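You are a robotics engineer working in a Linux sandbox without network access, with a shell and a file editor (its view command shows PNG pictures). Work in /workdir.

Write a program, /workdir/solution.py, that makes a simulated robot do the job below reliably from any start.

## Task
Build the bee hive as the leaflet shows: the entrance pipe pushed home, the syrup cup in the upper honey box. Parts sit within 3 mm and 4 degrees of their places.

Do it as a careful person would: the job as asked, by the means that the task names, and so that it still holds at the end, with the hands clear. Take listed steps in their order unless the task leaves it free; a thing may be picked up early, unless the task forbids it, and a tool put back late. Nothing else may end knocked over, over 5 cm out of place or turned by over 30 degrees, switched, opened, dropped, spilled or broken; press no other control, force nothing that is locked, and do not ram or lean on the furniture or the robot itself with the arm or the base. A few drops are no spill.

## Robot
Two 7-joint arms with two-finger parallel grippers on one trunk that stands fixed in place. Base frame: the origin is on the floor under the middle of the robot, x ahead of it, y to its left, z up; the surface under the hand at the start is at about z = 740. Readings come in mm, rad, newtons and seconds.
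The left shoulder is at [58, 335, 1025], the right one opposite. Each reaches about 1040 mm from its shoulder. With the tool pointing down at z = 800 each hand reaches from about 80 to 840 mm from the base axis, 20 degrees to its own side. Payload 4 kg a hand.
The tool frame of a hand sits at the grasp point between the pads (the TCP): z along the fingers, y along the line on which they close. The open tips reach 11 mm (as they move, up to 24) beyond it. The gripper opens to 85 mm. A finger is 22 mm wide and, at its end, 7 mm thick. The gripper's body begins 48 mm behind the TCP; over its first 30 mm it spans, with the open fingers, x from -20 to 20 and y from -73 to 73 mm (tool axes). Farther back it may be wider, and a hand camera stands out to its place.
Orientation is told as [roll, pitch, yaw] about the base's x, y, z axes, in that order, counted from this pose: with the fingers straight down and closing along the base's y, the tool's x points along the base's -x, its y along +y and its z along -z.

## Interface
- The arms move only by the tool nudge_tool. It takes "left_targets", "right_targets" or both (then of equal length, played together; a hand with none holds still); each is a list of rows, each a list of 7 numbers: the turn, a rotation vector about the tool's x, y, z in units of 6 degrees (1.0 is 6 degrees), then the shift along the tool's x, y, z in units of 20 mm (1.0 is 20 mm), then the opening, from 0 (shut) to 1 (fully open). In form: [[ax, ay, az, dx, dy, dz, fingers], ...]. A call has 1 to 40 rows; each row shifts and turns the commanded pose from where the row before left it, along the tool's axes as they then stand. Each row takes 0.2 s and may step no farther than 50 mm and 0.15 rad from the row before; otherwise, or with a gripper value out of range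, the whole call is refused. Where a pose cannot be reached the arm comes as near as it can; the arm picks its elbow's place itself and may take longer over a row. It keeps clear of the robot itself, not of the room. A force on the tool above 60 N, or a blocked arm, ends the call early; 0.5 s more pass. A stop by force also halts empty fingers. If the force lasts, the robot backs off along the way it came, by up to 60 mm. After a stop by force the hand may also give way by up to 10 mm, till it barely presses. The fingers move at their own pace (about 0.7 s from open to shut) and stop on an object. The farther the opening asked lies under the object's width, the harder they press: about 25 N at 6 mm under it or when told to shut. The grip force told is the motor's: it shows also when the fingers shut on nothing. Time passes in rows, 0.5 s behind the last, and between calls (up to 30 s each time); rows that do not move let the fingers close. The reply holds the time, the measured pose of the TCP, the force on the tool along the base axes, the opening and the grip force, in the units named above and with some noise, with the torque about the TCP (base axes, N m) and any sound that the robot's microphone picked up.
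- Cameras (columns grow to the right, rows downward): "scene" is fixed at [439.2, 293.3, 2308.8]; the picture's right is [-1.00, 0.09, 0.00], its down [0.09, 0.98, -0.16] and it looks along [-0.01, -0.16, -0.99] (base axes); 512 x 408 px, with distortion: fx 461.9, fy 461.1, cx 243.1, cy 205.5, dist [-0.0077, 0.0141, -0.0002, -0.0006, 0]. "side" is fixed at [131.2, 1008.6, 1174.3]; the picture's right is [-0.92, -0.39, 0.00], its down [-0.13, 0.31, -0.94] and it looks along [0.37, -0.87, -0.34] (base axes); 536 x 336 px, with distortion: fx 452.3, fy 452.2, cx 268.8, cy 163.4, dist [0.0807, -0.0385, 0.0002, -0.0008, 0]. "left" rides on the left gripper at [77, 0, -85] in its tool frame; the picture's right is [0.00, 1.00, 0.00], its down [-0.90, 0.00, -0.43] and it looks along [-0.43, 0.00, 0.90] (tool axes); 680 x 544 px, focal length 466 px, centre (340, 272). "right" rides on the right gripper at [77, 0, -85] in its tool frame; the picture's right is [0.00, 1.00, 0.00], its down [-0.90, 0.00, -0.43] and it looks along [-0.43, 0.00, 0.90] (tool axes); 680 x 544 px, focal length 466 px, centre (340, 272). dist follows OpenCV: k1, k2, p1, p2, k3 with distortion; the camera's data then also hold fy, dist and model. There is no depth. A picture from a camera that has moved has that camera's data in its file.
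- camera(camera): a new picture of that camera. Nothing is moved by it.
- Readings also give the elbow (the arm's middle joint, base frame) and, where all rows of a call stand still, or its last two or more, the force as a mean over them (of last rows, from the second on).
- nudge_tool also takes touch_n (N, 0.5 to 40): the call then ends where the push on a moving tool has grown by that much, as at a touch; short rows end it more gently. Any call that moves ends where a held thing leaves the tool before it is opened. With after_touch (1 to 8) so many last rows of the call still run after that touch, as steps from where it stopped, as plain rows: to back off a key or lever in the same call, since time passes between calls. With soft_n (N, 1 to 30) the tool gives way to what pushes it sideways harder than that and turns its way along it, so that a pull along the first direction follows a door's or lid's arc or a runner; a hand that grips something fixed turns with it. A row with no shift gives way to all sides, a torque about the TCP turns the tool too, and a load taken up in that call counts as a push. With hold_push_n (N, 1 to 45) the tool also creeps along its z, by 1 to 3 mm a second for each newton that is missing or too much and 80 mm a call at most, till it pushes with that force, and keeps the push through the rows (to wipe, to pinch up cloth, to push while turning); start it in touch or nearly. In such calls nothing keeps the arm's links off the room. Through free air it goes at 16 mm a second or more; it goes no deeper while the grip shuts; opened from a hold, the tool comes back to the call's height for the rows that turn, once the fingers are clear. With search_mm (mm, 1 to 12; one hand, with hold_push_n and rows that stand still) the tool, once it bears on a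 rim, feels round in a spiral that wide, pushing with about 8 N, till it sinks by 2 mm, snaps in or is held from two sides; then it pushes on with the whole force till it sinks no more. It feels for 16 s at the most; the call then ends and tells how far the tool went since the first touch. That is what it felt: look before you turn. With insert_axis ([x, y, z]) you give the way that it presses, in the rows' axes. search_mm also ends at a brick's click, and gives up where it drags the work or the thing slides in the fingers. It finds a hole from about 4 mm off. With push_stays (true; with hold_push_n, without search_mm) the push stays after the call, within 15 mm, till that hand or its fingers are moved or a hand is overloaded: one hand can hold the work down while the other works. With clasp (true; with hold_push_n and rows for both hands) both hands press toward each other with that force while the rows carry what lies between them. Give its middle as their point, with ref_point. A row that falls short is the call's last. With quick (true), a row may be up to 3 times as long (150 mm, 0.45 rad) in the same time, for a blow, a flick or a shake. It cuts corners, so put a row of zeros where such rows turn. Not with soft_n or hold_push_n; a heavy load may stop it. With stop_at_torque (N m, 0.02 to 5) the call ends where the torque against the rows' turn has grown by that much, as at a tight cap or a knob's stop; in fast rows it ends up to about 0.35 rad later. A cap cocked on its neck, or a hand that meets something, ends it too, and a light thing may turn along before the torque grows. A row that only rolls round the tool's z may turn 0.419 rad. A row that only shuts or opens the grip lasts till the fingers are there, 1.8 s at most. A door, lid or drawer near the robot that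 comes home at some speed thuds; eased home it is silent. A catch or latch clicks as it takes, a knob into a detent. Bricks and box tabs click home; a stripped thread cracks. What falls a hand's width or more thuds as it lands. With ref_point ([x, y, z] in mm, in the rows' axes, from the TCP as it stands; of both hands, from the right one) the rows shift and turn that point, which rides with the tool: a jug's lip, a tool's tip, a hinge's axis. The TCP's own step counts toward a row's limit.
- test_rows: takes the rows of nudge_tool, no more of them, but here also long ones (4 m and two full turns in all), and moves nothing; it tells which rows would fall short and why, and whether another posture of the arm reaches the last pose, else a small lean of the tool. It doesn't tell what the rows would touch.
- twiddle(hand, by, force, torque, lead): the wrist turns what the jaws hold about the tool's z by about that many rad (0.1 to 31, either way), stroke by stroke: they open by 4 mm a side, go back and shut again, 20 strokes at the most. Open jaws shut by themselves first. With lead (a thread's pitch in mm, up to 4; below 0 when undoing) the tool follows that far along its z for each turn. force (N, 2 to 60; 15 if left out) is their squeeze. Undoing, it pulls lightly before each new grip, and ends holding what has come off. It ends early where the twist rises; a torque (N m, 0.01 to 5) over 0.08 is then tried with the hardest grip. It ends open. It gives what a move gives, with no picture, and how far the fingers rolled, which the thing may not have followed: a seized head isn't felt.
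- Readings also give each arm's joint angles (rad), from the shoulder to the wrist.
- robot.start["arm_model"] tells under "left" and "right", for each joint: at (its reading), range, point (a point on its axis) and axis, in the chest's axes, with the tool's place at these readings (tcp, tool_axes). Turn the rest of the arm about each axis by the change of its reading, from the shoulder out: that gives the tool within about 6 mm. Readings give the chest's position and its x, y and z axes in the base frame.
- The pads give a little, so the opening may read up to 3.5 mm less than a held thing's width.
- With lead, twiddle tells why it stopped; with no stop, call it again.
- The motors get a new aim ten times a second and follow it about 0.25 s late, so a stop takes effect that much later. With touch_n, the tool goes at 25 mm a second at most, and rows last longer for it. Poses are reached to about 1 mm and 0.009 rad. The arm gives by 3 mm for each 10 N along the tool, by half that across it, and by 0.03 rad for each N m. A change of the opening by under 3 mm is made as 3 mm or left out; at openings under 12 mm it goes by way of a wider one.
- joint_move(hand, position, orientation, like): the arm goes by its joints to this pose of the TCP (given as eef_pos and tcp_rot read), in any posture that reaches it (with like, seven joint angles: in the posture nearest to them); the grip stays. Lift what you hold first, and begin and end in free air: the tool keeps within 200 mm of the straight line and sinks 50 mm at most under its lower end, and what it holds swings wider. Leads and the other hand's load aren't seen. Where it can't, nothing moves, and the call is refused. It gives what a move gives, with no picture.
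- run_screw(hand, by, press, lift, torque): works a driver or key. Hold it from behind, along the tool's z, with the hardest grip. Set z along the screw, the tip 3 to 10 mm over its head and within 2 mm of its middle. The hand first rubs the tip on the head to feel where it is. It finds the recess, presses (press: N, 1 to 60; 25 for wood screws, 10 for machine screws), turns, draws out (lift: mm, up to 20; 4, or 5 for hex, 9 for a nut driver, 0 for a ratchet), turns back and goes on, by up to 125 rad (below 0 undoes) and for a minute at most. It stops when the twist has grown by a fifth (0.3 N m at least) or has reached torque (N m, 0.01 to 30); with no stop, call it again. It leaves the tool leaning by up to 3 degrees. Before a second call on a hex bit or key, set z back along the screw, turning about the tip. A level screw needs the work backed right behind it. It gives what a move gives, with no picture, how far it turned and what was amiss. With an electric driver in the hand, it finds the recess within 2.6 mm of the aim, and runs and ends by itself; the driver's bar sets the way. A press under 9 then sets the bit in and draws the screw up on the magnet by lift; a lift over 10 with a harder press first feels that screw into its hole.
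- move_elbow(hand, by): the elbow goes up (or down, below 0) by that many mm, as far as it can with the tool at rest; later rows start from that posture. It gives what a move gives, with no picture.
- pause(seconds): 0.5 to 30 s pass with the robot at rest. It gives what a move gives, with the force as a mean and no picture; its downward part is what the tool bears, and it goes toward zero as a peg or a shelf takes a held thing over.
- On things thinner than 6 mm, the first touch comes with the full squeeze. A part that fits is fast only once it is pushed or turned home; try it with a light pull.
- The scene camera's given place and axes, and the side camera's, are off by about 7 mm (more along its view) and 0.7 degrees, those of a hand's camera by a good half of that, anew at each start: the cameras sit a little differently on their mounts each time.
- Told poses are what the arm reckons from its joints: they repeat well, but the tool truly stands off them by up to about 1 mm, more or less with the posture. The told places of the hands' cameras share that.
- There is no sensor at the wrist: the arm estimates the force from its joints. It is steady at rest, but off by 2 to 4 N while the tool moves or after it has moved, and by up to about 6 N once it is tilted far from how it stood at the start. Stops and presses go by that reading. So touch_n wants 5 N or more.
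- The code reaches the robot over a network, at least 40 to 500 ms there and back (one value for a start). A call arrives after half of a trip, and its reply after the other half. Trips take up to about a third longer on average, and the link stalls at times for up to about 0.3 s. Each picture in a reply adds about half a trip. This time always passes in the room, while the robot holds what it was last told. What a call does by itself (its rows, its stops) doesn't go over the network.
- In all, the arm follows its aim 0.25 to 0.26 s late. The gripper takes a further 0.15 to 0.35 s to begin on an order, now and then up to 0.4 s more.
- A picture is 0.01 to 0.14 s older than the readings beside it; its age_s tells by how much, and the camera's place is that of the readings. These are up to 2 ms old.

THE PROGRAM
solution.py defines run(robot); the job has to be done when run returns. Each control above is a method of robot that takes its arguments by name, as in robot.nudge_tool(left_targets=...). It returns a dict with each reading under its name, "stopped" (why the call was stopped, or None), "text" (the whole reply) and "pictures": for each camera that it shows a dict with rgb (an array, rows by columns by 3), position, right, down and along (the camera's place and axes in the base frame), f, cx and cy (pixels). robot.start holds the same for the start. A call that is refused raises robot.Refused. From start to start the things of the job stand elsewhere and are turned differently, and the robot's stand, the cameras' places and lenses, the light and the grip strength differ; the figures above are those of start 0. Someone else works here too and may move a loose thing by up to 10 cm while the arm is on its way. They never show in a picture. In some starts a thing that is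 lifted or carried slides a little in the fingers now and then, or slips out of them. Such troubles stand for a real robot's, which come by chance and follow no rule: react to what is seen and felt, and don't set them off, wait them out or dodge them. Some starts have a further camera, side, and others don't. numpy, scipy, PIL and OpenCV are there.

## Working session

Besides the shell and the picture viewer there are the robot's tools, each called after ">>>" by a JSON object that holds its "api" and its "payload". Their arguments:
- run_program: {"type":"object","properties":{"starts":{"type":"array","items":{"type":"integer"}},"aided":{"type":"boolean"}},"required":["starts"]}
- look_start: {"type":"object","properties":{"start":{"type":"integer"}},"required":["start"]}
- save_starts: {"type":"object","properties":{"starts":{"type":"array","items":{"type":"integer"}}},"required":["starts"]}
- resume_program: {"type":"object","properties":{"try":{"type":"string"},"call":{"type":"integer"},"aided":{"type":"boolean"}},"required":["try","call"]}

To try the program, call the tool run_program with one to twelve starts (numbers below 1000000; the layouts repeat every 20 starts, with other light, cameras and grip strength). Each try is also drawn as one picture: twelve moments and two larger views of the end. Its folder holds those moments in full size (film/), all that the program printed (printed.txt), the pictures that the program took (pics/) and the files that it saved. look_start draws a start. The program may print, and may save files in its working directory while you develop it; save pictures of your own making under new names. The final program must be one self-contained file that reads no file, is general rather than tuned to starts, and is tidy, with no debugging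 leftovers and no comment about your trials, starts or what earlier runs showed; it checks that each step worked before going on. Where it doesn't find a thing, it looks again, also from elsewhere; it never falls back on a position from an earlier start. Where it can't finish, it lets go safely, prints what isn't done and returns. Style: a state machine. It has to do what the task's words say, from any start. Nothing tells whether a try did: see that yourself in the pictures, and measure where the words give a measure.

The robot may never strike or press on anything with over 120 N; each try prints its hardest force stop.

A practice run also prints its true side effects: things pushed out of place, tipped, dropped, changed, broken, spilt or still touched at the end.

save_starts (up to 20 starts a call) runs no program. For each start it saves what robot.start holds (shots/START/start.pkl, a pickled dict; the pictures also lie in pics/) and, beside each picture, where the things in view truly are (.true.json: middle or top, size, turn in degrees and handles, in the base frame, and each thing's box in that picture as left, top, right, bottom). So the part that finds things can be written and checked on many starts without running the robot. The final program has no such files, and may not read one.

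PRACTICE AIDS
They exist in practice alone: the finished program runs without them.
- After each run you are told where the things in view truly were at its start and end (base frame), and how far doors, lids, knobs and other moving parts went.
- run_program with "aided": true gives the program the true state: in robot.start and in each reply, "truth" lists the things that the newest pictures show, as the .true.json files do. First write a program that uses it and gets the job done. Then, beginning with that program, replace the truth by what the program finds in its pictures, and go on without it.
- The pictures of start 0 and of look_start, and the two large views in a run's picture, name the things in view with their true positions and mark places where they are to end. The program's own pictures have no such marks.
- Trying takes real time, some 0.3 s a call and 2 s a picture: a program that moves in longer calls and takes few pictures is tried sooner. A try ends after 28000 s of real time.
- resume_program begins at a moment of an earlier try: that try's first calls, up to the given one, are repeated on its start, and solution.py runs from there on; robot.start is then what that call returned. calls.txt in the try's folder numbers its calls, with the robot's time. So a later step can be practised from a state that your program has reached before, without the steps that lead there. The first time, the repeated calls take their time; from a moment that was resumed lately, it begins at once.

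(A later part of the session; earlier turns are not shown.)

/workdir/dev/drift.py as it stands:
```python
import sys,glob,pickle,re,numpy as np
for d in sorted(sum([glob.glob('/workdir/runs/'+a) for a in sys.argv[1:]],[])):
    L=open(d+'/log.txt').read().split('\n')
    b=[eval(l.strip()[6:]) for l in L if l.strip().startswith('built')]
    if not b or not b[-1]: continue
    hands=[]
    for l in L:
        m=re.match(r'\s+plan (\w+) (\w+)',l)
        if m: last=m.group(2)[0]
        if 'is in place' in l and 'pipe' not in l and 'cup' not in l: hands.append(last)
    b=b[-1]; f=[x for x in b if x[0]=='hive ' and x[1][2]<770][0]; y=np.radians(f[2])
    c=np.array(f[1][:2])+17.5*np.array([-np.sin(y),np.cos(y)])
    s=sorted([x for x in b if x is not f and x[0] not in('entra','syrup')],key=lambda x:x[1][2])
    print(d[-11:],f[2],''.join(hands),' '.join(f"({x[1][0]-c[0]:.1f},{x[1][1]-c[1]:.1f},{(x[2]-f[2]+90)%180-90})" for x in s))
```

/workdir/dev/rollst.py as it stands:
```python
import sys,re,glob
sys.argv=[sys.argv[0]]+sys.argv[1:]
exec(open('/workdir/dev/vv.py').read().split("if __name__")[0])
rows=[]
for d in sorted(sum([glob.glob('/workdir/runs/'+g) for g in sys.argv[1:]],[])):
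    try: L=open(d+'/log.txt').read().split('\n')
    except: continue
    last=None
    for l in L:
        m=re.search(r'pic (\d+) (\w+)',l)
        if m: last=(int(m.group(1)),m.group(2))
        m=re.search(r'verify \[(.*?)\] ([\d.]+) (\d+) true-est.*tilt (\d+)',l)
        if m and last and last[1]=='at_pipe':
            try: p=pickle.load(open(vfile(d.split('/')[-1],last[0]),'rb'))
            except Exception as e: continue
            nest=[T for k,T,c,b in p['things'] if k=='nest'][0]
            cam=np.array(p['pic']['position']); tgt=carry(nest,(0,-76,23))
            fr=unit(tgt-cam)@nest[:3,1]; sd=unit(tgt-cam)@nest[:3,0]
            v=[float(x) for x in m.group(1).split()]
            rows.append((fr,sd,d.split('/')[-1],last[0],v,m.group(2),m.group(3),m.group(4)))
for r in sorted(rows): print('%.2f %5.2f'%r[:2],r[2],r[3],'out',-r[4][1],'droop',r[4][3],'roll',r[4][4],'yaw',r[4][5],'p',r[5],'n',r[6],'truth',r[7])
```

>>> {"api": "run_program", "payload": {"starts": [34,35,36,37,38,39,20,22,21,27,23,24], "aided": true}}

```text
start 34: the program ran to its end; ended at 678 s after 405 calls; force stops 0; side effects: none; picture: runs/025_start34/film.png
truly, at the start (base frame, mm): hive floor middle [622.0, 40.0, 757.0], turned -111.0 degrees; nest box middle [559.0, 278.0, 771.0], turned 116.0 degrees; brood box middle [675.0, -181.0, 766.0], turned 104.0 degrees; honey box middle [503.0, -142.0, 762.0], turned -17.0 degrees; honey box middle [780.0, 227.0, 762.0], turned -109.0 degrees; syrup cup middle [717.0, 466.0, 752.0], turned 93.0 degrees; inner cover middle [845.0, 439.0, 750.0], turned -107.0 degrees; hive roof middle [601.0, -441.0, 772.0], turned -142.0 degrees; entrance pipe middle [460.0, -345.0, 752.0], turned 179.0 degrees
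truly, at the end (base frame, mm): hive floor middle [628.0, 37.0, 757.0], turned -112.0 degrees; nest box middle [645.0, 31.0, 793.0], turned -112.0 degrees; brood box middle [645.0, 31.0, 838.0], turned -112.0 degrees; honey box middle [645.0, 31.0, 874.0], turned -112.0 degrees; honey box middle [645.0, 31.0, 906.0], turned -112.0 degrees; syrup cup middle [645.0, 30.0, 900.0], turned 7.0 degrees; inner cover middle [645.0, 31.0, 926.0], turned -111.0 degrees; hive roof middle [644.0, 31.0, 952.0], turned 68.0 degrees; entrance pipe middle [584.0, 54.0, 785.0], turned -111.0 degrees
Setback: the hive is not where it was
Setback: the left hand was stopped: stopped in row 9 (left hand): the held thing left the tool; the commanded pose is now the measured one
Setback: the right hand was stopped: stopped in row 11 (right hand): the held thing left the tool; the commanded pose is now the measured one
The hive is built.

start 35: the program ran to its end; ended at 558 s after 310 calls; force stops 0; side effects: none; picture: runs/025_start35/film.png
truly, at the start (base frame, mm): hive floor middle [501.0, -52.0, 757.0], turned -91.0 degrees; nest box middle [349.0, 161.0, 771.0], turned -84.0 degrees; brood box middle [558.0, -241.0, 766.0], turned -169.0 degrees; honey box middle [351.0, -270.0, 762.0], turned 179.0 degrees; honey box middle [542.0, 149.0, 762.0], turned -73.0 degrees; syrup cup middle [343.0, 318.0, 752.0], turned -44.0 degrees; inner cover middle [482.0, 402.0, 750.0], turned -102.0 degrees; hive roof middle [525.0, -489.0, 772.0], turned -102.0 degrees; entrance pipe middle [330.0, -107.0, 752.0], turned 125.0 degrees; hive leaflet middle [810.0, 12.0, 873.0], turned -70.0 degrees
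truly, at the end (base frame, mm): hive floor middle [505.0, -51.0, 757.0], turned -91.0 degrees; nest box middle [522.0, -52.0, 793.0], turned -91.0 degrees; brood box middle [523.0, -52.0, 838.0], turned -91.0 degrees; honey box middle [522.0, -52.0, 906.0], turned -91.0 degrees; honey box middle [522.0, -52.0, 874.0], turned -91.0 degrees; syrup cup middle [523.0, -52.0, 900.0], turned 180.0 degrees; inner cover middle [522.0, -52.0, 926.0], turned -90.0 degrees; hive roof middle [523.0, -52.0, 952.0], turned -91.0 degrees; entrance pipe middle [458.0, -50.0, 785.0], turned -91.0 degrees
The hive is built.

start 36: the program ran to its end; ended at 748 s after 410 calls; force stops 0; side effects: none; picture: runs/025_start36/film.png
truly, at the start (base frame, mm): hive floor middle [726.0, -53.0, 757.0], turned -85.0 degrees; nest box middle [500.0, 145.0, 771.0], turned 11.0 degrees; brood box middle [782.0, -228.0, 766.0], turned 141.0 degrees; honey box middle [563.0, -254.0, 762.0], turned -40.0 degrees; honey box middle [724.0, 204.0, 762.0], turned 67.0 degrees; syrup cup middle [434.0, 289.0, 752.0], turned -24.0 degrees; inner cover middle [658.0, 426.0, 750.0], turned -123.0 degrees; hive roof middle [671.0, -510.0, 772.0], turned -168.0 degrees; entrance pipe middle [532.0, -428.0, 752.0], turned 70.0 degrees
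truly, at the end (base frame, mm): hive floor middle [728.0, -54.0, 757.0], turned -86.0 degrees; nest box middle [746.0, -52.0, 793.0], turned -86.0 degrees; brood box middle [746.0, -52.0, 838.0], turned -85.0 degrees; honey box middle [746.0, -52.0, 906.0], turned -84.0 degrees; honey box middle [746.0, -52.0, 874.0], turned -85.0 degrees; syrup cup middle [746.0, -51.0, 900.0], turned -40.0 degrees; inner cover middle [746.0, -53.0, 926.0], turned -84.0 degrees; hive roof middle [747.0, -51.0, 952.0], turned -84.0 degrees; entrance pipe middle [682.0, -57.0, 785.0], turned -86.0 degrees
Setback: the hive is not where it was
Setback: the right hand was stopped: stopped in row 11 (right hand): the held thing left the tool; the commanded pose is now the measured one
Setback: the honey box has slid too far in the fingers
The hive is built.

start 37: the program ran to its end; ended at 614 s after 312 calls; force stops 0; side effects: none; picture: runs/025_start37/film.png
truly, at the start (base frame, mm): hive floor middle [511.0, -35.0, 757.0], turned 94.0 degrees; nest box middle [327.0, 198.0, 771.0], turned 87.0 degrees; brood box middle [488.0, -262.0, 766.0], turned -96.0 degrees; honey box middle [323.0, -217.0, 762.0], turned -84.0 degrees; honey box middle [562.0, 158.0, 762.0], turned -16.0 degrees; syrup cup middle [313.0, 65.0, 752.0], turned -27.0 degrees; inner cover middle [496.0, 372.0, 750.0], turned 118.0 degrees; hive roof middle [422.0, -487.0, 772.0], turned -110.0 degrees; entrance pipe middle [372.0, -90.0, 752.0], turned -32.0 degrees; hive leaflet middle [779.0, -80.0, 873.0], turned -102.0 degrees
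truly, at the end (base frame, mm): hive floor middle [509.0, -34.0, 757.0], turned 95.0 degrees; nest box middle [492.0, -36.0, 793.0], turned 94.0 degrees; brood box middle [492.0, -35.0, 838.0], turned 94.0 degrees; honey box middle [492.0, -35.0, 906.0], turned 94.0 degrees; honey box middle [492.0, -35.0, 874.0], turned 94.0 degrees; syrup cup middle [492.0, -35.0, 900.0], turned 92.0 degrees; inner cover middle [492.0, -36.0, 926.0], turned 94.0 degrees; hive roof middle [492.0, -35.0, 952.0], turned -86.0 degrees; entrance pipe middle [556.0, -30.0, 785.0], turned 95.0 degrees
Not done: the entrance pipe is not quite home.

start 38: the program ran to its end; ended at 714 s after 336 calls; force stops 0; side effects: none; picture: runs/025_start38/film.png
truly, at the start (base frame, mm): hive floor middle [688.0, -15.0, 757.0], turned 168.0 degrees; nest box middle [513.0, 147.0, 771.0], turned -81.0 degrees; brood box middle [737.0, -240.0, 766.0], turned -177.0 degrees; honey box middle [524.0, -239.0, 762.0], turned 23.0 degrees; honey box middle [696.0, 170.0, 762.0], turned -96.0 degrees; syrup cup middle [528.0, 24.0, 752.0], turned 132.0 degrees; inner cover middle [648.0, 361.0, 750.0], turned 159.0 degrees; hive roof middle [641.0, -476.0, 772.0], turned 91.0 degrees; entrance pipe middle [486.0, -429.0, 752.0], turned 19.0 degrees
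truly, at the end (base frame, mm): hive floor middle [688.0, -15.0, 757.0], turned 168.0 degrees; nest box middle [685.0, -33.0, 793.0], turned 168.0 degrees; brood box middle [685.0, -33.0, 838.0], turned 168.0 degrees; honey box middle [684.0, -33.0, 906.0], turned 169.0 degrees; honey box middle [685.0, -33.0, 874.0], turned 169.0 degrees; syrup cup middle [685.0, -33.0, 900.0], turned 75.0 degrees; inner cover middle [685.0, -34.0, 926.0], turned 169.0 degrees; hive roof middle [684.0, -32.0, 952.0], turned 169.0 degrees; entrance pipe middle [698.0, 30.0, 785.0], turned 168.0 degrees
The hive is built.

start 39: the program ran to its end; ended at 635 s after 336 calls; force stops 0; side effects: none; picture: runs/025_start39/film.png
truly, at the start (base frame, mm): hive floor middle [493.0, 45.0, 757.0], turned 6.0 degrees; nest box middle [480.0, 255.0, 771.0], turned 176.0 degrees; brood box middle [672.0, -72.0, 766.0], turned 177.0 degrees; honey box middle [473.0, -157.0, 762.0], turned 61.0 degrees; honey box middle [691.0, 148.0, 762.0], turned 6.0 degrees; syrup cup middle [471.0, 394.0, 752.0], turned 144.0 degrees; inner cover middle [684.0, 436.0, 750.0], turned -121.0 degrees; hive roof middle [707.0, -354.0, 772.0], turned 96.0 degrees; entrance pipe middle [414.0, -317.0, 752.0], turned 153.0 degrees
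truly, at the end (base frame, mm): hive floor middle [493.0, 52.0, 757.0], turned 6.0 degrees; nest box middle [491.0, 70.0, 793.0], turned 6.0 degrees; brood box middle [491.0, 70.0, 838.0], turned 6.0 degrees; honey box middle [491.0, 71.0, 874.0], turned 6.0 degrees; honey box middle [490.0, 71.0, 906.0], turned 6.0 degrees; syrup cup middle [490.0, 72.0, 900.0], turned -166.0 degrees; inner cover middle [491.0, 71.0, 926.0], turned 6.0 degrees; hive roof middle [491.0, 72.0, 952.0], turned -174.0 degrees; entrance pipe middle [498.0, 6.0, 785.0], turned 6.0 degrees
The hive is built.

start 20: the program ran to its end; ended at 659 s after 351 calls; force stops 0; side effects: none; picture: runs/025_start20/film.png
truly, at the start (base frame, mm): hive floor middle [374.0, -8.0, 757.0], turned 67.0 degrees; nest box middle [380.0, 243.0, 771.0], turned 92.0 degrees; brood box middle [573.0, -87.0, 766.0], turned -125.0 degrees; honey box middle [371.0, -195.0, 762.0], turned 74.0 degrees; honey box middle [601.0, 212.0, 762.0], turned 114.0 degrees; syrup cup middle [418.0, 402.0, 752.0], turned -5.0 degrees; inner cover middle [559.0, 482.0, 750.0], turned -139.0 degrees; hive roof middle [522.0, -441.0, 772.0], turned 139.0 degrees; entrance pipe middle [301.0, -398.0, 752.0], turned 7.0 degrees; hive leaflet middle [806.0, 16.0, 873.0], turned -99.0 degrees
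truly, at the end (base frame, mm): hive floor middle [368.0, -6.0, 757.0], turned 67.0 degrees; nest box middle [351.0, 1.0, 793.0], turned 67.0 degrees; brood box middle [352.0, 2.0, 838.0], turned 67.0 degrees; honey box middle [352.0, 1.0, 874.0], turned 67.0 degrees; honey box middle [352.0, 2.0, 906.0], turned 67.0 degrees; syrup cup middle [351.0, 3.0, 900.0], turned -162.0 degrees; inner cover middle [352.0, 2.0, 926.0], turned 67.0 degrees; hive roof middle [351.0, 3.0, 952.0], turned 67.0 degrees; entrance pipe middle [411.0, -25.0, 785.0], turned 66.0 degrees
Not done: the entrance pipe is not quite home.

start 22: the program ran to its end; ended at 629 s after 345 calls; force stops 0; side effects: none; picture: runs/025_start22/film.png
truly, at the start (base frame, mm): hive floor middle [431.0, -12.0, 757.0], turned -81.0 degrees; nest box middle [401.0, 165.0, 771.0], turned -173.0 degrees; brood box middle [556.0, -207.0, 766.0], turned -14.0 degrees; honey box middle [389.0, -228.0, 762.0], turned -84.0 degrees; honey box middle [579.0, 220.0, 762.0], turned -170.0 degrees; syrup cup middle [283.0, 194.0, 752.0], turned 29.0 degrees; inner cover middle [539.0, 395.0, 750.0], turned -153.0 degrees; hive roof middle [546.0, -446.0, 772.0], turned 90.0 degrees; entrance pipe middle [373.0, -372.0, 752.0], turned 72.0 degrees; hive leaflet middle [804.0, 6.0, 873.0], turned -92.0 degrees
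truly, at the end (base frame, mm): hive floor middle [433.0, -11.0, 757.0], turned -81.0 degrees; nest box middle [451.0, -9.0, 793.0], turned -81.0 degrees; brood box middle [451.0, -9.0, 838.0], turned -81.0 degrees; honey box middle [451.0, -9.0, 874.0], turned -81.0 degrees; honey box middle [450.0, -9.0, 906.0], turned -80.0 degrees; syrup cup middle [451.0, -9.0, 900.0], turned -10.0 degrees; inner cover middle [451.0, -9.0, 926.0], turned -80.0 degrees; hive roof middle [450.0, -9.0, 952.0], turned 100.0 degrees; entrance pipe middle [387.0, -19.0, 785.0], turned -81.0 degrees
Setback: the entrance pipe is not where it was
Setback: the left hand was stopped: stopped in row 3 (left hand): the held thing left the tool; the commanded pose is now the measured one
The hive is built.

start 21: the program ran to its end; ended at 638 s after 340 calls; force stops 0; side effects: none; picture: runs/025_start21/film.png
truly, at the start (base frame, mm): hive floor middle [647.0, 23.0, 757.0], turned 97.0 degrees; nest box middle [441.0, 140.0, 771.0], turned 20.0 degrees; brood box middle [679.0, -214.0, 766.0], turned -89.0 degrees; honey box middle [473.0, -126.0, 762.0], turned -92.0 degrees; honey box middle [701.0, 252.0, 762.0], turned 89.0 degrees; syrup cup middle [411.0, 288.0, 752.0], turned -40.0 degrees; inner cover middle [531.0, 390.0, 750.0], turned 2.0 degrees; hive roof middle [691.0, -413.0, 772.0], turned 149.0 degrees; entrance pipe middle [408.0, -436.0, 752.0], turned 154.0 degrees
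truly, at the end (base frame, mm): hive floor middle [641.0, 24.0, 757.0], turned 97.0 degrees; nest box middle [623.0, 22.0, 793.0], turned 97.0 degrees; brood box middle [623.0, 22.0, 838.0], turned 97.0 degrees; honey box middle [622.0, 22.0, 874.0], turned 97.0 degrees; honey box middle [622.0, 22.0, 906.0], turned 97.0 degrees; syrup cup middle [622.0, 22.0, 900.0], turned 56.0 degrees; inner cover middle [622.0, 21.0, 926.0], turned 97.0 degrees; hive roof middle [623.0, 23.0, 952.0], turned 97.0 degrees; entrance pipe middle [687.0, 31.0, 785.0], turned 97.0 degrees
The hive is built.

start 27: the program ran to its end; ended at 617 s after 312 calls; force stops 0; side effects: none; picture: runs/025_start27/film.png
truly, at the start (base frame, mm): hive floor middle [508.0, 141.0, 757.0], turned -85.0 degrees; nest box middle [384.0, 323.0, 771.0], turned 171.0 degrees; brood box middle [589.0, -59.0, 766.0], turned -121.0 degrees; honey box middle [411.0, -53.0, 762.0], turned -178.0 degrees; honey box middle [575.0, 323.0, 762.0], turned -69.0 degrees; syrup cup middle [432.0, 475.0, 752.0], turned -115.0 degrees; inner cover middle [650.0, 591.0, 750.0], turned 63.0 degrees; hive roof middle [580.0, -306.0, 772.0], turned -162.0 degrees; entrance pipe middle [410.0, -250.0, 752.0], turned -13.0 degrees
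truly, at the end (base frame, mm): hive floor middle [511.0, 142.0, 757.0], turned -84.0 degrees; nest box middle [529.0, 145.0, 793.0], turned -84.0 degrees; brood box middle [529.0, 145.0, 838.0], turned -84.0 degrees; honey box middle [529.0, 144.0, 906.0], turned -85.0 degrees; honey box middle [529.0, 144.0, 874.0], turned -84.0 degrees; syrup cup middle [530.0, 144.0, 900.0], turned -155.0 degrees; inner cover middle [529.0, 143.0, 926.0], turned -85.0 degrees; hive roof middle [529.0, 144.0, 952.0], turned 96.0 degrees; entrance pipe middle [465.0, 138.0, 785.0], turned -84.0 degrees
The hive is built.

start 23: the program ran to its end; ended at 330 s after 98 calls; force stops 0; side effects: none; picture: runs/025_start23/film.png
truly, at the start (base frame, mm): hive floor middle [467.0, 70.0, 757.0], turned 126.0 degrees; nest box middle [399.0, 275.0, 771.0], turned -168.0 degrees; brood box middle [616.0, -162.0, 766.0], turned -61.0 degrees; honey box middle [417.0, -165.0, 762.0], turned 35.0 degrees; honey box middle [579.0, 280.0, 762.0], turned 92.0 degrees; syrup cup middle [367.0, 466.0, 752.0], turned -90.0 degrees; inner cover middle [674.0, 484.0, 750.0], turned 3.0 degrees; hive roof middle [584.0, -378.0, 772.0], turned 165.0 degrees; entrance pipe middle [410.0, -297.0, 752.0], turned -126.0 degrees; hive leaflet middle [834.0, 133.0, 873.0], turned -89.0 degrees
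truly, at the end (base frame, mm): hive floor middle [467.0, 70.0, 757.0], turned 126.0 degrees; nest box middle [453.0, 59.0, 793.0], turned 126.0 degrees; brood box middle [616.0, -162.0, 766.0], turned -61.0 degrees; honey box middle [417.0, -165.0, 762.0], turned 35.0 degrees; honey box middle [579.0, 280.0, 762.0], turned 92.0 degrees; syrup cup middle [367.0, 466.0, 752.0], turned -90.0 degrees; inner cover middle [674.0, 484.0, 750.0], turned 3.0 degrees; hive roof middle [584.0, -378.0, 772.0], turned 165.0 degrees; entrance pipe middle [350.0, -254.0, 752.0], turned -126.0 degrees
Setback: no grip reaches the entrance pipe and its place
Setback: the right hand was stopped: stopped in row 3 (right hand): the held thing left the tool; the commanded pose is now the measured one
Setback: no grip reaches the entrance pipe and its place
Setback: no grip reaches the entrance pipe and its place
Setback: no grip reaches the entrance pipe and its place
Setback: no grip reaches the entrance pipe and its place
Setback: no grip reaches the entrance pipe and its place
Setback: no grip reaches the entrance pipe and its place
Not done: entrance pipe, brood box, honey box, honey box, syrup cup, inner cover, roof.

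start 24: the program ran to its end; ended at 663 s after 310 calls; force stops 0; side effects: none; picture: runs/025_start24/film.png
truly, at the start (base frame, mm): hive floor middle [627.0, 91.0, 757.0], turned -101.0 degrees; nest box middle [472.0, 257.0, 771.0], turned -86.0 degrees; brood box middle [690.0, -103.0, 766.0], turned -177.0 degrees; honey box middle [480.0, -137.0, 762.0], turned -129.0 degrees; honey box middle [692.0, 280.0, 762.0], turned -107.0 degrees; syrup cup middle [485.0, 428.0, 752.0], turned 59.0 degrees; inner cover middle [632.0, 465.0, 750.0], turned 87.0 degrees; hive roof middle [684.0, -346.0, 772.0], turned -175.0 degrees; entrance pipe middle [468.0, 99.0, 752.0], turned 98.0 degrees
truly, at the end (base frame, mm): hive floor middle [630.0, 92.0, 757.0], turned -101.0 degrees; nest box middle [648.0, 89.0, 793.0], turned -101.0 degrees; brood box middle [647.0, 89.0, 838.0], turned -101.0 degrees; honey box middle [647.0, 89.0, 906.0], turned -101.0 degrees; honey box middle [648.0, 89.0, 874.0], turned -101.0 degrees; syrup cup middle [648.0, 88.0, 900.0], turned -64.0 degrees; inner cover middle [647.0, 89.0, 926.0], turned -101.0 degrees; hive roof middle [647.0, 90.0, 952.0], turned -101.0 degrees; entrance pipe middle [584.0, 102.0, 785.0], turned -101.0 degrees
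The hive is built.
```

```bash
cd /workdir && export OMP_NUM_THREADS=1; python3 dev/drift.py '025_*'; python3 dev/rollst.py '025_*'
```

```text
025_start20 67 lrlllr (-0.9,0.2,0) (0.1,1.2,0) (0.1,0.2,0) (0.1,1.2,0) (0.1,1.2,0) (-0.9,2.2,0)
025_start21 97 lrrllr (-0.6,0.1,0) (-0.6,0.1,0) (-1.6,0.1,0) (-1.6,0.1,0) (-1.6,-0.9,0) (-0.6,1.1,0)
025_start22 -81 lrrllr (0.7,-0.7,0) (0.7,-0.7,0) (0.7,-0.7,0) (-0.3,-0.7,1) (0.7,-0.7,1) (-0.3,-0.7,1)
025_start23 126 l (0.2,-0.7,0)
025_start24 -101 lrlllr (0.8,0.3,0) (-0.2,0.3,0) (0.8,0.3,0) (-0.2,0.3,0) (-0.2,0.3,0) (-0.2,1.3,0)
025_start27 -84 lllllr (0.6,1.2,0) (0.6,1.2,0) (0.6,0.2,0) (0.6,0.2,-1) (0.6,-0.8,-1) (0.6,0.2,0)
025_start34 -112 lrrllr (0.8,0.6,0) (0.8,0.6,0) (0.8,0.6,0) (0.8,0.6,0) (0.8,0.6,1) (-0.2,0.6,0)
025_start35 -91 lrlrlr (-0.5,-0.7,0) (0.5,-0.7,0) (-0.5,-0.7,0) (-0.5,-0.7,0) (-0.5,-0.7,1) (0.5,-0.7,0)
025_start36 -86 rrrrlr (0.5,0.8,0) (0.5,0.8,1) (0.5,0.8,1) (0.5,0.8,2) (0.5,-0.2,2) (1.5,1.8,2)
025_start37 95 lrlrlr (0.4,-0.5,-1) (0.4,0.5,-1) (0.4,0.5,-1) (0.4,0.5,-1) (0.4,-0.5,-1) (0.4,0.5,-1)
025_start38 168 rrlrlr (0.6,-0.9,0) (0.6,-0.9,0) (0.6,-0.9,1) (-0.4,-0.9,1) (0.6,-1.9,1) (-0.4,0.1,1)
025_start39 6 lrlllr (-0.2,0.6,0) (-0.2,0.6,0) (-0.2,1.6,0) (-1.2,1.6,0) (-0.2,1.6,0) (-0.2,2.6,0)
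0.07  0.07 025_start21 54 out 1.1 droop 3.4 roll 0.0 yaw -0.2 p 0.88 n 95 truth 4
0.09 -0.54 025_start21 74 out 1.2 droop 3.6 roll 0.2 yaw -0.3 p 0.84 n 109 truth 4
0.09  0.02 025_start21 40 out 0.7 droop 3.8 roll -6.7 yaw -0.3 p 0.66 n 80 truth 4
0.09 -0.00 025_start21 33 out 0.8 droop 4.1 roll -6.4 yaw -0.2 p 0.69 n 97 truth 4
0.09  0.02 025_start21 47 out 1.2 droop 3.6 roll 2.7 yaw -0.3 p 0.83 n 99 truth 4
0.10 -0.01 025_start21 67 out 1.2 droop 3.5 roll -2.3 yaw -0.6 p 0.86 n 99 truth 4
0.21 -0.09 025_start24 49 out 1.1 droop 3.5 roll -0.3 yaw -0.4 p 0.75 n 103 truth 4
0.21 -0.09 025_start24 42 out 1.1 droop 3.4 roll -0.0 yaw -0.5 p 0.79 n 94 truth 4
0.22 -0.06 025_start27 69 out 0.9 droop 4.2 roll 0.2 yaw 0.1 p 0.7 n 94 truth 4
0.27  0.01 025_start37 69 out 1.2 droop 3.5 roll 5.6 yaw 0.1 p 0.74 n 94 truth 4
0.30  0.30 025_start37 49 out 1.4 droop 3.3 roll 1.3 yaw 0.2 p 0.82 n 103 truth 4
0.35 -0.15 025_start34 75 out 1.7 droop 3.7 roll -1.4 yaw 0.3 p 0.79 n 103 truth 4
0.36 -0.13 025_start34 49 out 1.6 droop 3.5 roll -1.6 yaw 0.2 p 0.81 n 103 truth 4
0.36 -0.15 025_start34 56 out 1.7 droop 3.6 roll -1.4 yaw 0.4 p 0.83 n 103 truth 4
0.37 -0.06 025_start24 69 out 1.5 droop 3.7 roll 0.8 yaw 0.2 p 0.83 n 93 truth 4
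0.38 -0.00 025_start36 71 out 1.2 droop 3.9 roll 0.6 yaw 0.1 p 0.8 n 93 truth 4
0.38  0.01 025_start36 84 out 1.3 droop 3.7 roll 1.2 yaw 0.5 p 0.81 n 103 truth 4
0.38 -0.00 025_start36 91 out 1.2 droop 3.5 roll 1.0 yaw 0.3 p 0.77 n 93 truth 4
0.38  0.18 025_start37 42 out 1.6 droop 3.1 roll 2.5 yaw 0.6 p 0.74 n 103 truth 4
0.38  0.01 025_start36 59 out 1.2 droop 3.8 roll 0.4 yaw 0.1 p 0.78 n 93 truth 4
0.38  0.01 025_start36 47 out 1.2 droop 3.6 roll 0.6 yaw 0.1 p 0.78 n 93 truth 4
0.39  0.02 025_start34 88 out 1.7 droop 3.7 roll -1.5 yaw 0.2 p 0.82 n 84 truth 4
0.39  0.18 025_start37 62 out 1.5 droop 3.2 roll 3.0 yaw 0.7 p 0.76 n 103 truth 4
0.39 -0.16 025_start37 35 out 1.5 droop 3.7 roll -0.7 yaw -0.1 p 0.79 n 103 truth 4
0.41 -0.00 025_start37 28 out 1.3 droop 3.7 roll 1.8 yaw 0.5 p 0.78 n 103 truth 4
0.46 -0.28 025_start38 40 out 1.2 droop 3.0 roll -0.8 yaw -0.6 p 0.79 n 103 truth 4
0.48 -0.20 025_start38 67 out 0.9 droop 4.2 roll -0.3 yaw -0.7 p 0.78 n 103 truth 4
0.49 -0.19 025_start38 47 out 0.3 droop 4.2 roll -0.4 yaw -0.6 p 0.77 n 103 truth 4
0.51 -0.25 025_start35 62 out 1.0 droop 4.0 roll -0.3 yaw -0.1 p 0.89 n 103 truth 4
0.51 -0.20 025_start38 33 out 1.4 droop 3.0 roll -0.3 yaw -0.3 p 0.77 n 103 truth 4
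0.51 -0.22 025_start34 28 out 1.8 droop 3.4 roll -1.0 yaw -0.2 p 0.83 n 103 truth 4
0.51 -0.25 025_start35 42 out 1.1 droop 3.8 roll -0.2 yaw -0.3 p 0.85 n 103 truth 4
0.51 -0.22 025_start27 35 out 1.5 droop 3.7 roll -0.5 yaw -0.4 p 0.81 n 103 truth 4
0.51  0.21 025_start35 35 out 1.3 droop 4.0 roll 0.0 yaw 0.1 p 0.84 n 103 truth 4
0.52 -0.22 025_start24 62 out 1.5 droop 3.6 roll 0.2 yaw -0.2 p 0.81 n 103 truth 4
0.52 -0.21 025_start22 40 out 1.1 droop 3.5 roll -0.9 yaw -0.4 p 0.82 n 103 truth 4
0.52 -0.21 025_start27 42 out 1.7 droop 3.4 roll -0.5 yaw -0.3 p 0.77 n 103 truth 4
0.52 -0.08 025_start38 74 out 1.0 droop 3.4 roll -1.2 yaw -1.3 p 0.81 n 94 truth 4
0.52 -0.08 025_start38 54 out 1.4 droop 3.9 roll -1.3 yaw -1.3 p 0.79 n 94 truth 4
0.52 -0.21 025_start27 49 out 1.5 droop 3.7 roll -0.5 yaw -0.0 p 0.78 n 103 truth 4
0.52  0.21 025_start20 37 out 1.6 droop 3.8 roll 1.0 yaw 1.2 p 0.78 n 103 truth 4
0.52  0.22 025_start35 49 out 1.0 droop 3.6 roll -0.2 yaw -0.2 p 0.84 n 103 truth 4
0.52 -0.21 025_start27 62 out 1.1 droop 3.1 roll -0.7 yaw -0.7 p 0.77 n 103 truth 4
0.52  0.22 025_start22 47 out 1.2 droop 3.0 roll 0.5 yaw 0.7 p 0.75 n 103 truth 4
0.52 -0.19 025_start34 42 out 2.0 droop 3.8 roll -1.5 yaw -0.3 p 0.84 n 103 truth 4
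0.53 -0.00 025_start39 71 out 1.1 droop 3.5 roll -0.7 yaw -0.4 p 0.67 n 84 truth 4
0.54 -0.19 025_start39 51 out -0.1 droop 3.9 roll -1.2 yaw 0.0 p 0.79 n 103 truth 4
0.54 -0.19 025_start39 44 out -0.2 droop 3.7 roll -1.5 yaw -0.1 p 0.77 n 103 truth 4
0.54 -0.19 025_start39 64 out 0.9 droop 4.0 roll -2.7 yaw -0.7 p 0.73 n 103 truth 4
0.54 -0.16 025_start22 54 out 1.4 droop 3.3 roll -1.2 yaw -0.4 p 0.78 n 103 truth 4
0.54 -0.08 025_start24 35 out 1.4 droop 3.4 roll -0.3 yaw -0.6 p 0.82 n 94 truth 4
0.55 -0.15 025_start22 72 out 1.5 droop 3.1 roll -1.3 yaw -0.7 p 0.76 n 103 truth 4
0.55 -0.01 025_start27 28 out 1.3 droop 4.1 roll -0.4 yaw -0.4 p 0.92 n 103 truth 4
0.55  0.00 025_start35 28 out 1.4 droop 3.9 roll -0.3 yaw -0.2 p 0.89 n 84 truth 4
0.55  0.01 025_start22 33 out 1.5 droop 3.5 roll -0.6 yaw -0.2 p 0.74 n 84 truth 4
0.55 -0.00 025_start39 28 out 2.0 droop 3.3 roll -0.0 yaw 0.2 p 0.73 n 84 truth 4
0.56 -0.01 025_start39 37 out 1.1 droop 3.9 roll 0.6 yaw 0.1 p 0.72 n 84 truth 4
0.56 -0.00 025_start24 28 out 1.8 droop 3.3 roll 1.6 yaw 0.4 p 0.71 n 88 truth 4
0.56  0.00 025_start36 33 out 1.6 droop 3.5 roll -0.1 yaw -0.3 p 0.79 n 84 truth 4
0.56 -0.00 025_start39 30 out 1.5 droop 4.0 roll -0.7 yaw -0.3 p 0.9 n 84 truth 4
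0.56 -0.00 025_start35 69 out 1.3 droop 3.7 roll 0.2 yaw -0.1 p 0.9 n 89 truth 4
0.56  0.00 025_start20 73 out 2.3 droop 4.0 roll -4.9 yaw -1.6 p 0.73 n 94 truth 4
0.57 -0.01 025_start20 30 out 1.6 droop 4.5 roll 0.9 yaw 0.6 p 0.74 n 84 truth 4
0.57 -0.03 025_start20 66 out 2.4 droop 4.2 roll -2.4 yaw -1.4 p 0.75 n 94 truth 4
0.57  0.00 025_start20 28 out 2.4 droop 3.1 roll 0.7 yaw 0.0 p 0.72 n 84 truth 4
0.57 -0.02 025_start20 44 out 1.0 droop 4.3 roll -3.6 yaw -1.2 p 0.75 n 94 truth 4
0.57 -0.00 025_start22 79 out 0.2 droop 4.0 roll -5.5 yaw -1.0 p 0.68 n 94 truth 4
0.57 -0.00 025_start20 46 out -0.3 droop 4.2 roll -5.7 yaw -1.3 p 0.68 n 94 truth 4
0.57 -0.03 025_start20 53 out 2.1 droop 4.1 roll -2.4 yaw -1.9 p 0.76 n 94 truth 4
```

```bash
cd /workdir && grep -v '^\s*$' runs/025_start23/log.txt | cut -c1-220 | sed -n '/== choose  t=1/,$p' | tail -75
```

```text
== choose  t=150.4 call=63 cpu=28
    PRINT Setback: no grip reaches the entrance pipe and its place
== recover pipe t=150.4 call=63 cpu=43
== choose pipe t=150.4 call=63 cpu=43
    pic 21 at_pipe right call=66
    fit pipe [-2.7 3.8 -0.0 -0.0 0.0 0.7] sup 0.78 p 0.78 n 120 true-est [-0.2 1.0 0.4] yaw -0.6 tilt 0
    plan pipe right 3.34 False [ 0. 40.  0.] False
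== inspect pipe t=173.2 call=66 cpu=56
    pic 22 at_pipe right call=68
    fit pipe [-1.1 0.4 0.0 0.0 0.0 -0.1] sup 0.77 p 0.77 n 115 true-est [-1.2 0.4 0.4] yaw -0.4 tilt 0
    plan pipe right 3.34 False [ 0. 40.  0.] False
== pick pipe t=191.9 call=68 cpu=69
    pic 23 over_pipe right call=70
    fit pipe [-0.2 -0.7 0.1 0.0 -0.0 0.0] sup 0.74 p 0.74 n 94 true-est [-0.7 -0.2 0.4] yaw -0.5 tilt 0
    gap 24.0 F [0. 1. 1.] [-0.3 0.3 -0.9 -0.1 0.0 -0.1]
    pic 24 held_pipe right call=78
    inhand pipe [0.0 0.6 -0.6 0.1 -0.4 -0.2] sup 0.53 n 65 true-est [-0.2 0.5 0.4] yaw 0.3 tilt 1
== bring pipe t=219.1 call=78 cpu=69
    STOP right stopped in row 3 (right hand): the held thing left the tool; the commanded pose is now the measured one
    PRINT Setback: the right hand was stopped: stopped in row 3 (right hand): the held thing left the tool; the commanded pose is now the measured one
== recover pipe t=220.9 call=79 cpu=69
== choose pipe t=224.4 call=81 cpu=69
    pic 25 at_pipe right call=83
    fit pipe [-3.9 -1.4 0.0 -0.0 -0.0 4.1] sup 0.14 p 0.04 n 111 true-est [-70.5 20.7 0.4] yaw -4.2 tilt 180
    search pipe [(array([ 361., -261.,  740.]), np.float64(0.82))]
    pic 26 at_pipe right call=85
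    fit pipe [0.0 0.3 0.0 0.0 0.0 -0.2] sup 0.83 p 0.83 n 101 true-est [-0.8 -0.4 0.3] yaw 179.6 tilt 180
    PRINT Setback: no grip reaches the entrance pipe and its place
== recover pipe t=228.6 call=85 cpu=84
== choose pipe t=228.6 call=85 cpu=84
    pic 27 at_pipe right call=87
    fit pipe [-0.0 -0.1 0.0 0.0 0.0 0.3] sup 0.79 p 0.79 n 101 true-est [-0.8 -0.3 0.3] yaw 179.4 tilt 180
    PRINT Setback: no grip reaches the entrance pipe and its place
== recover pipe t=244.7 call=87 cpu=99
== choose pipe t=244.7 call=87 cpu=99
    pic 28 at_pipe right call=89
    fit pipe [0.0 0.0 0.0 0.0 0.0 -0.1] sup 0.81 p 0.81 n 101 true-est [-0.8 -0.3 0.3] yaw 179.4 tilt 180
    PRINT Setback: no grip reaches the entrance pipe and its place
== recover pipe t=261.0 call=89 cpu=113
== choose pipe t=261.0 call=89 cpu=113
    pic 29 at_pipe right call=91
    fit pipe [0.0 0.0 0.0 0.0 -0.0 0.1] sup 0.81 p 0.81 n 101 true-est [-0.8 -0.3 0.2] yaw 179.3 tilt 180
    PRINT Setback: no grip reaches the entrance pipe and its place
== recover pipe t=277.4 call=91 cpu=128
== choose pipe t=277.4 call=91 cpu=128
    pic 30 at_pipe right call=93
    fit pipe [-0.0 0.0 0.0 0.0 -0.0 -0.1] sup 0.78 p 0.78 n 101 true-est [-0.8 -0.4 0.2] yaw 179.4 tilt 180
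    PRINT Setback: no grip reaches the entrance pipe and its place
== recover pipe t=293.4 call=93 cpu=142
== choose pipe t=293.4 call=93 cpu=142
    pic 31 at_pipe right call=95
    fit pipe [-0.0 -0.0 0.0 0.0 0.0 0.0] sup 0.80 p 0.80 n 101 true-est [-0.8 -0.3 0.2] yaw 179.4 tilt 180
    PRINT Setback: no grip reaches the entrance pipe and its place
== give_up pipe t=309.3 call=95 cpu=156
    PRINT Not done: entrance pipe, brood box, honey box, honey box, syrup cup, inner cover, roof.
```

```bash
cd /workdir && export OMP_NUM_THREADS=1; grep -v '^\s*$' runs/025_start23/log.txt | cut -c1-220 | head -70 | tail -45; python3 dev/vv.py 025_start23 21 23 24 26; cat dev/dbg.py | head -80
```

```text
== verify nest t=146.9 call=60 cpu=28
    pic 20 at_nest left call=63
    verify [-0.9 0.1 1.4 0.0 0.3 -0.2] 0.8 379 true-est [-0.6 -0.9 -0.4] yaw 0.2 tilt 0
    fit nest [-0.8 0.1 1.3 0.0 0.1 -0.2] sup 0.80 p 0.80 n 379 true-est [-0.6 -0.9 -0.3] yaw 0.2 tilt 0
    PRINT The nest box is in place.
    built [('hive ', [467, 70, 757], 126, 0), ('nest ', [453, 59, 793], 126, 0)]
== choose  t=150.4 call=63 cpu=28
    PRINT Setback: no grip reaches the entrance pipe and its place
== recover pipe t=150.4 call=63 cpu=43
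== choose pipe t=150.4 call=63 cpu=43
    pic 21 at_pipe right call=66
    fit pipe [-2.7 3.8 -0.0 -0.0 0.0 0.7] sup 0.78 p 0.78 n 120 true-est [-0.2 1.0 0.4] yaw -0.6 tilt 0
    plan pipe right 3.34 False [ 0. 40.  0.] False
== inspect pipe t=173.2 call=66 cpu=56
    pic 22 at_pipe right call=68
    fit pipe [-1.1 0.4 0.0 0.0 0.0 -0.1] sup 0.77 p 0.77 n 115 true-est [-1.2 0.4 0.4] yaw -0.4 tilt 0
    plan pipe right 3.34 False [ 0. 40.  0.] False
== pick pipe t=191.9 call=68 cpu=69
    pic 23 over_pipe right call=70
    fit pipe [-0.2 -0.7 0.1 0.0 -0.0 0.0] sup 0.74 p 0.74 n 94 true-est [-0.7 -0.2 0.4] yaw -0.5 tilt 0
    gap 24.0 F [0. 1. 1.] [-0.3 0.3 -0.9 -0.1 0.0 -0.1]
    pic 24 held_pipe right call=78
    inhand pipe [0.0 0.6 -0.6 0.1 -0.4 -0.2] sup 0.53 n 65 true-est [-0.2 0.5 0.4] yaw 0.3 tilt 1
== bring pipe t=219.1 call=78 cpu=69
    STOP right stopped in row 3 (right hand): the held thing left the tool; the commanded pose is now the measured one
    PRINT Setback: the right hand was stopped: stopped in row 3 (right hand): the held thing left the tool; the commanded pose is now the measured one
== recover pipe t=220.9 call=79 cpu=69
== choose pipe t=224.4 call=81 cpu=69
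    pic 25 at_pipe right call=83
    fit pipe [-3.9 -1.4 0.0 -0.0 -0.0 4.1] sup 0.14 p 0.04 n 111 true-est [-70.5 20.7 0.4] yaw -4.2 tilt 180
    search pipe [(array([ 361., -261.,  740.]), np.float64(0.82))]
    pic 26 at_pipe right call=85
    fit pipe [0.0 0.3 0.0 0.0 0.0 -0.2] sup 0.83 p 0.83 n 101 true-est [-0.8 -0.4 0.3] yaw 179.6 tilt 180
    PRINT Setback: no grip reaches the entrance pipe and its place
== recover pipe t=228.6 call=85 cpu=84
== choose pipe t=228.6 call=85 cpu=84
    pic 27 at_pipe right call=87
    fit pipe [-0.0 -0.1 0.0 0.0 0.0 0.3] sup 0.79 p 0.79 n 101 true-est [-0.8 -0.3 0.3] yaw 179.4 tilt 180
    PRINT Setback: no grip reaches the entrance pipe and its place
== recover pipe t=244.7 call=87 cpu=99
== choose pipe t=244.7 call=87 cpu=99
    pic 28 at_pipe right call=89
    fit pipe [0.0 0.0 0.0 0.0 0.0 -0.1] sup 0.81 p 0.81 n 101 true-est [-0.8 -0.3 0.3] yaw 179.4 tilt 180
    PRINT Setback: no grip reaches the entrance pipe and its place
== recover pipe t=261.0 call=89 cpu=113


import pickle, time as _time
SPOIL=None; STOP_AT=None
class _Dbg:
    KIND={'hive floor':'floor','nest box':'nest','brood box':'brood','honey box':'honey','syrup cup':'cup','inner cover':'cover','hive roof':'roof','entrance pipe':'pipe'}
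    def __init__(s): s.n=0; s.f=None; s.truth=None; s.t=0; s.b=None; s.calls=0; s.last=None
    def log(s,*a,end='\n'):
        if s.f is None: s.f=open('log.txt','w')
        print('   ',*a,end=end,file=s.f,flush=True)
    def fmt(s,v): return '['+' '.join(f'{x:.1f}' for x in v*np.array([1,1,1,57.3,57.3,57.3])[:len(v)])+']'
    def state(s,b,st):
        if STOP_AT and st.__name__=='choose' and b.built and STOP_AT in [p.kind for p in b.built]: b.to_do=lambda:[]
        s.b=b; s.log(f"\n== {st.__name__} {b.part.kind if b.part else ''} t={s.t} call={s.calls} cpu={_time.process_time():.0f}")
    def reply(s,arm,control,r):
        s.calls+=1; s.t=r.get('t',s.t)
        if r.get('truth') and control=='camera': s.truth=r['truth']
        if control=='camera': s.last=(r['pictures'][arm.name],{k:v for k,v in arm.reading.items() if k not in('pictures','arm_model')})
        if r.get('stopped'): s.log('STOP',arm.name,r['stopped'][:160])
        for l in r['text'].split('\n'):
            if any(w in l for w in('sound','heard','click','thud','fell short','falls short','felt')): s.log('TEXT',l[:200])
    def save(s,view,name):
        s.n+=1; b=s.b; pic=dict(s.last[0]); pic['rgb']=cv2.imencode('.png',np.ascontiguousarray(pic['rgb']))[1].tobytes()
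        pickle.dump({'truth':s.truth,'pic':pic,'read':s.last[1],'hand':view.hand,'camera':view.camera,'tint':view.table_tint,'held':b.held,'table_z':b.table_z,
                     'things':[(t.kind,t.place,t is b.part,t in b.built) for t in b.things()]},open(f'v{s.n:03d}_{name}.pkl','wb'))
        if name!='sweep': s.log(f'pic {s.n} {name} {view.hand} call={s.calls}')
    def true(s,kind,place):
        c=[t for t in s.truth or [] if s.KIND.get(t['name'])==kind]
        if not c: return ''
        off={'floor':(0,-17.5),'pipe':(0,12.5)}.get(kind,(0,0)); m=carry(place,(*off,HEIGHT[kind]/2)); t=min(c,key=lambda t:norm(np.array(t['centre'])-m))
        return f"true-est {s.fmt(np.r_[np.array(t['centre'][:2])-m[:2],t['foot_top_z'][0]-place[2,3]])} yaw {wrap(t['yaw']*DEG-yaw_of(place))/DEG:.1f} tilt {t['tilt']}"
    def fitted(s,b,part,fit): s.log('fit',part.kind,s.fmt(step_between(part.place,fit.place)),f'sup {fit.support:.2f} p {fit.presence:.2f} n {fit.count}',s.true(part.kind,fit.place))
    def inhand(s,b,fit):
        if fit.place is None: return s.log('inhand none')
        T=b.plan.arm.tool(); d=inverse(T)@fit.place@inverse(b.held)
        s.log('inhand',b.part.kind,s.fmt(step_between(np.eye(4),d)),f'sup {fit.support:.2f} n {fit.count}',s.true(b.part.kind,fit.place))
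    def spoil(s,b):
        if SPOIL is not None: b.held=b.held@shift(*SPOIL)
    def aligned(s,b): s.log('aligned',s.fmt(step_between(b.entry(),b.plan.arm.tool()@b.held)),'bias',s.fmt(b.plan.arm.bias))
    def errors(s,b): s.log('built',[(t['name'][:5],[int(x) for x in t['centre']],int(t['yaw']),t['tilt']) for t in s.truth or [] if norm(np.array(t['centre'][:2])-b.built[0].place[:2,3])<100])
DBG=_Dbg()
_print=print
def print(*a,**k):
    if 'file' in k: return _print(*a,**k)
    DBG.log('PRINT',*a)
    if 'Setback' in str(a[0]) or 'Not done' in str(a[0]) or 'built' in str(a[0]): _print(*[str(x)[:150] for x in a],**k)
```

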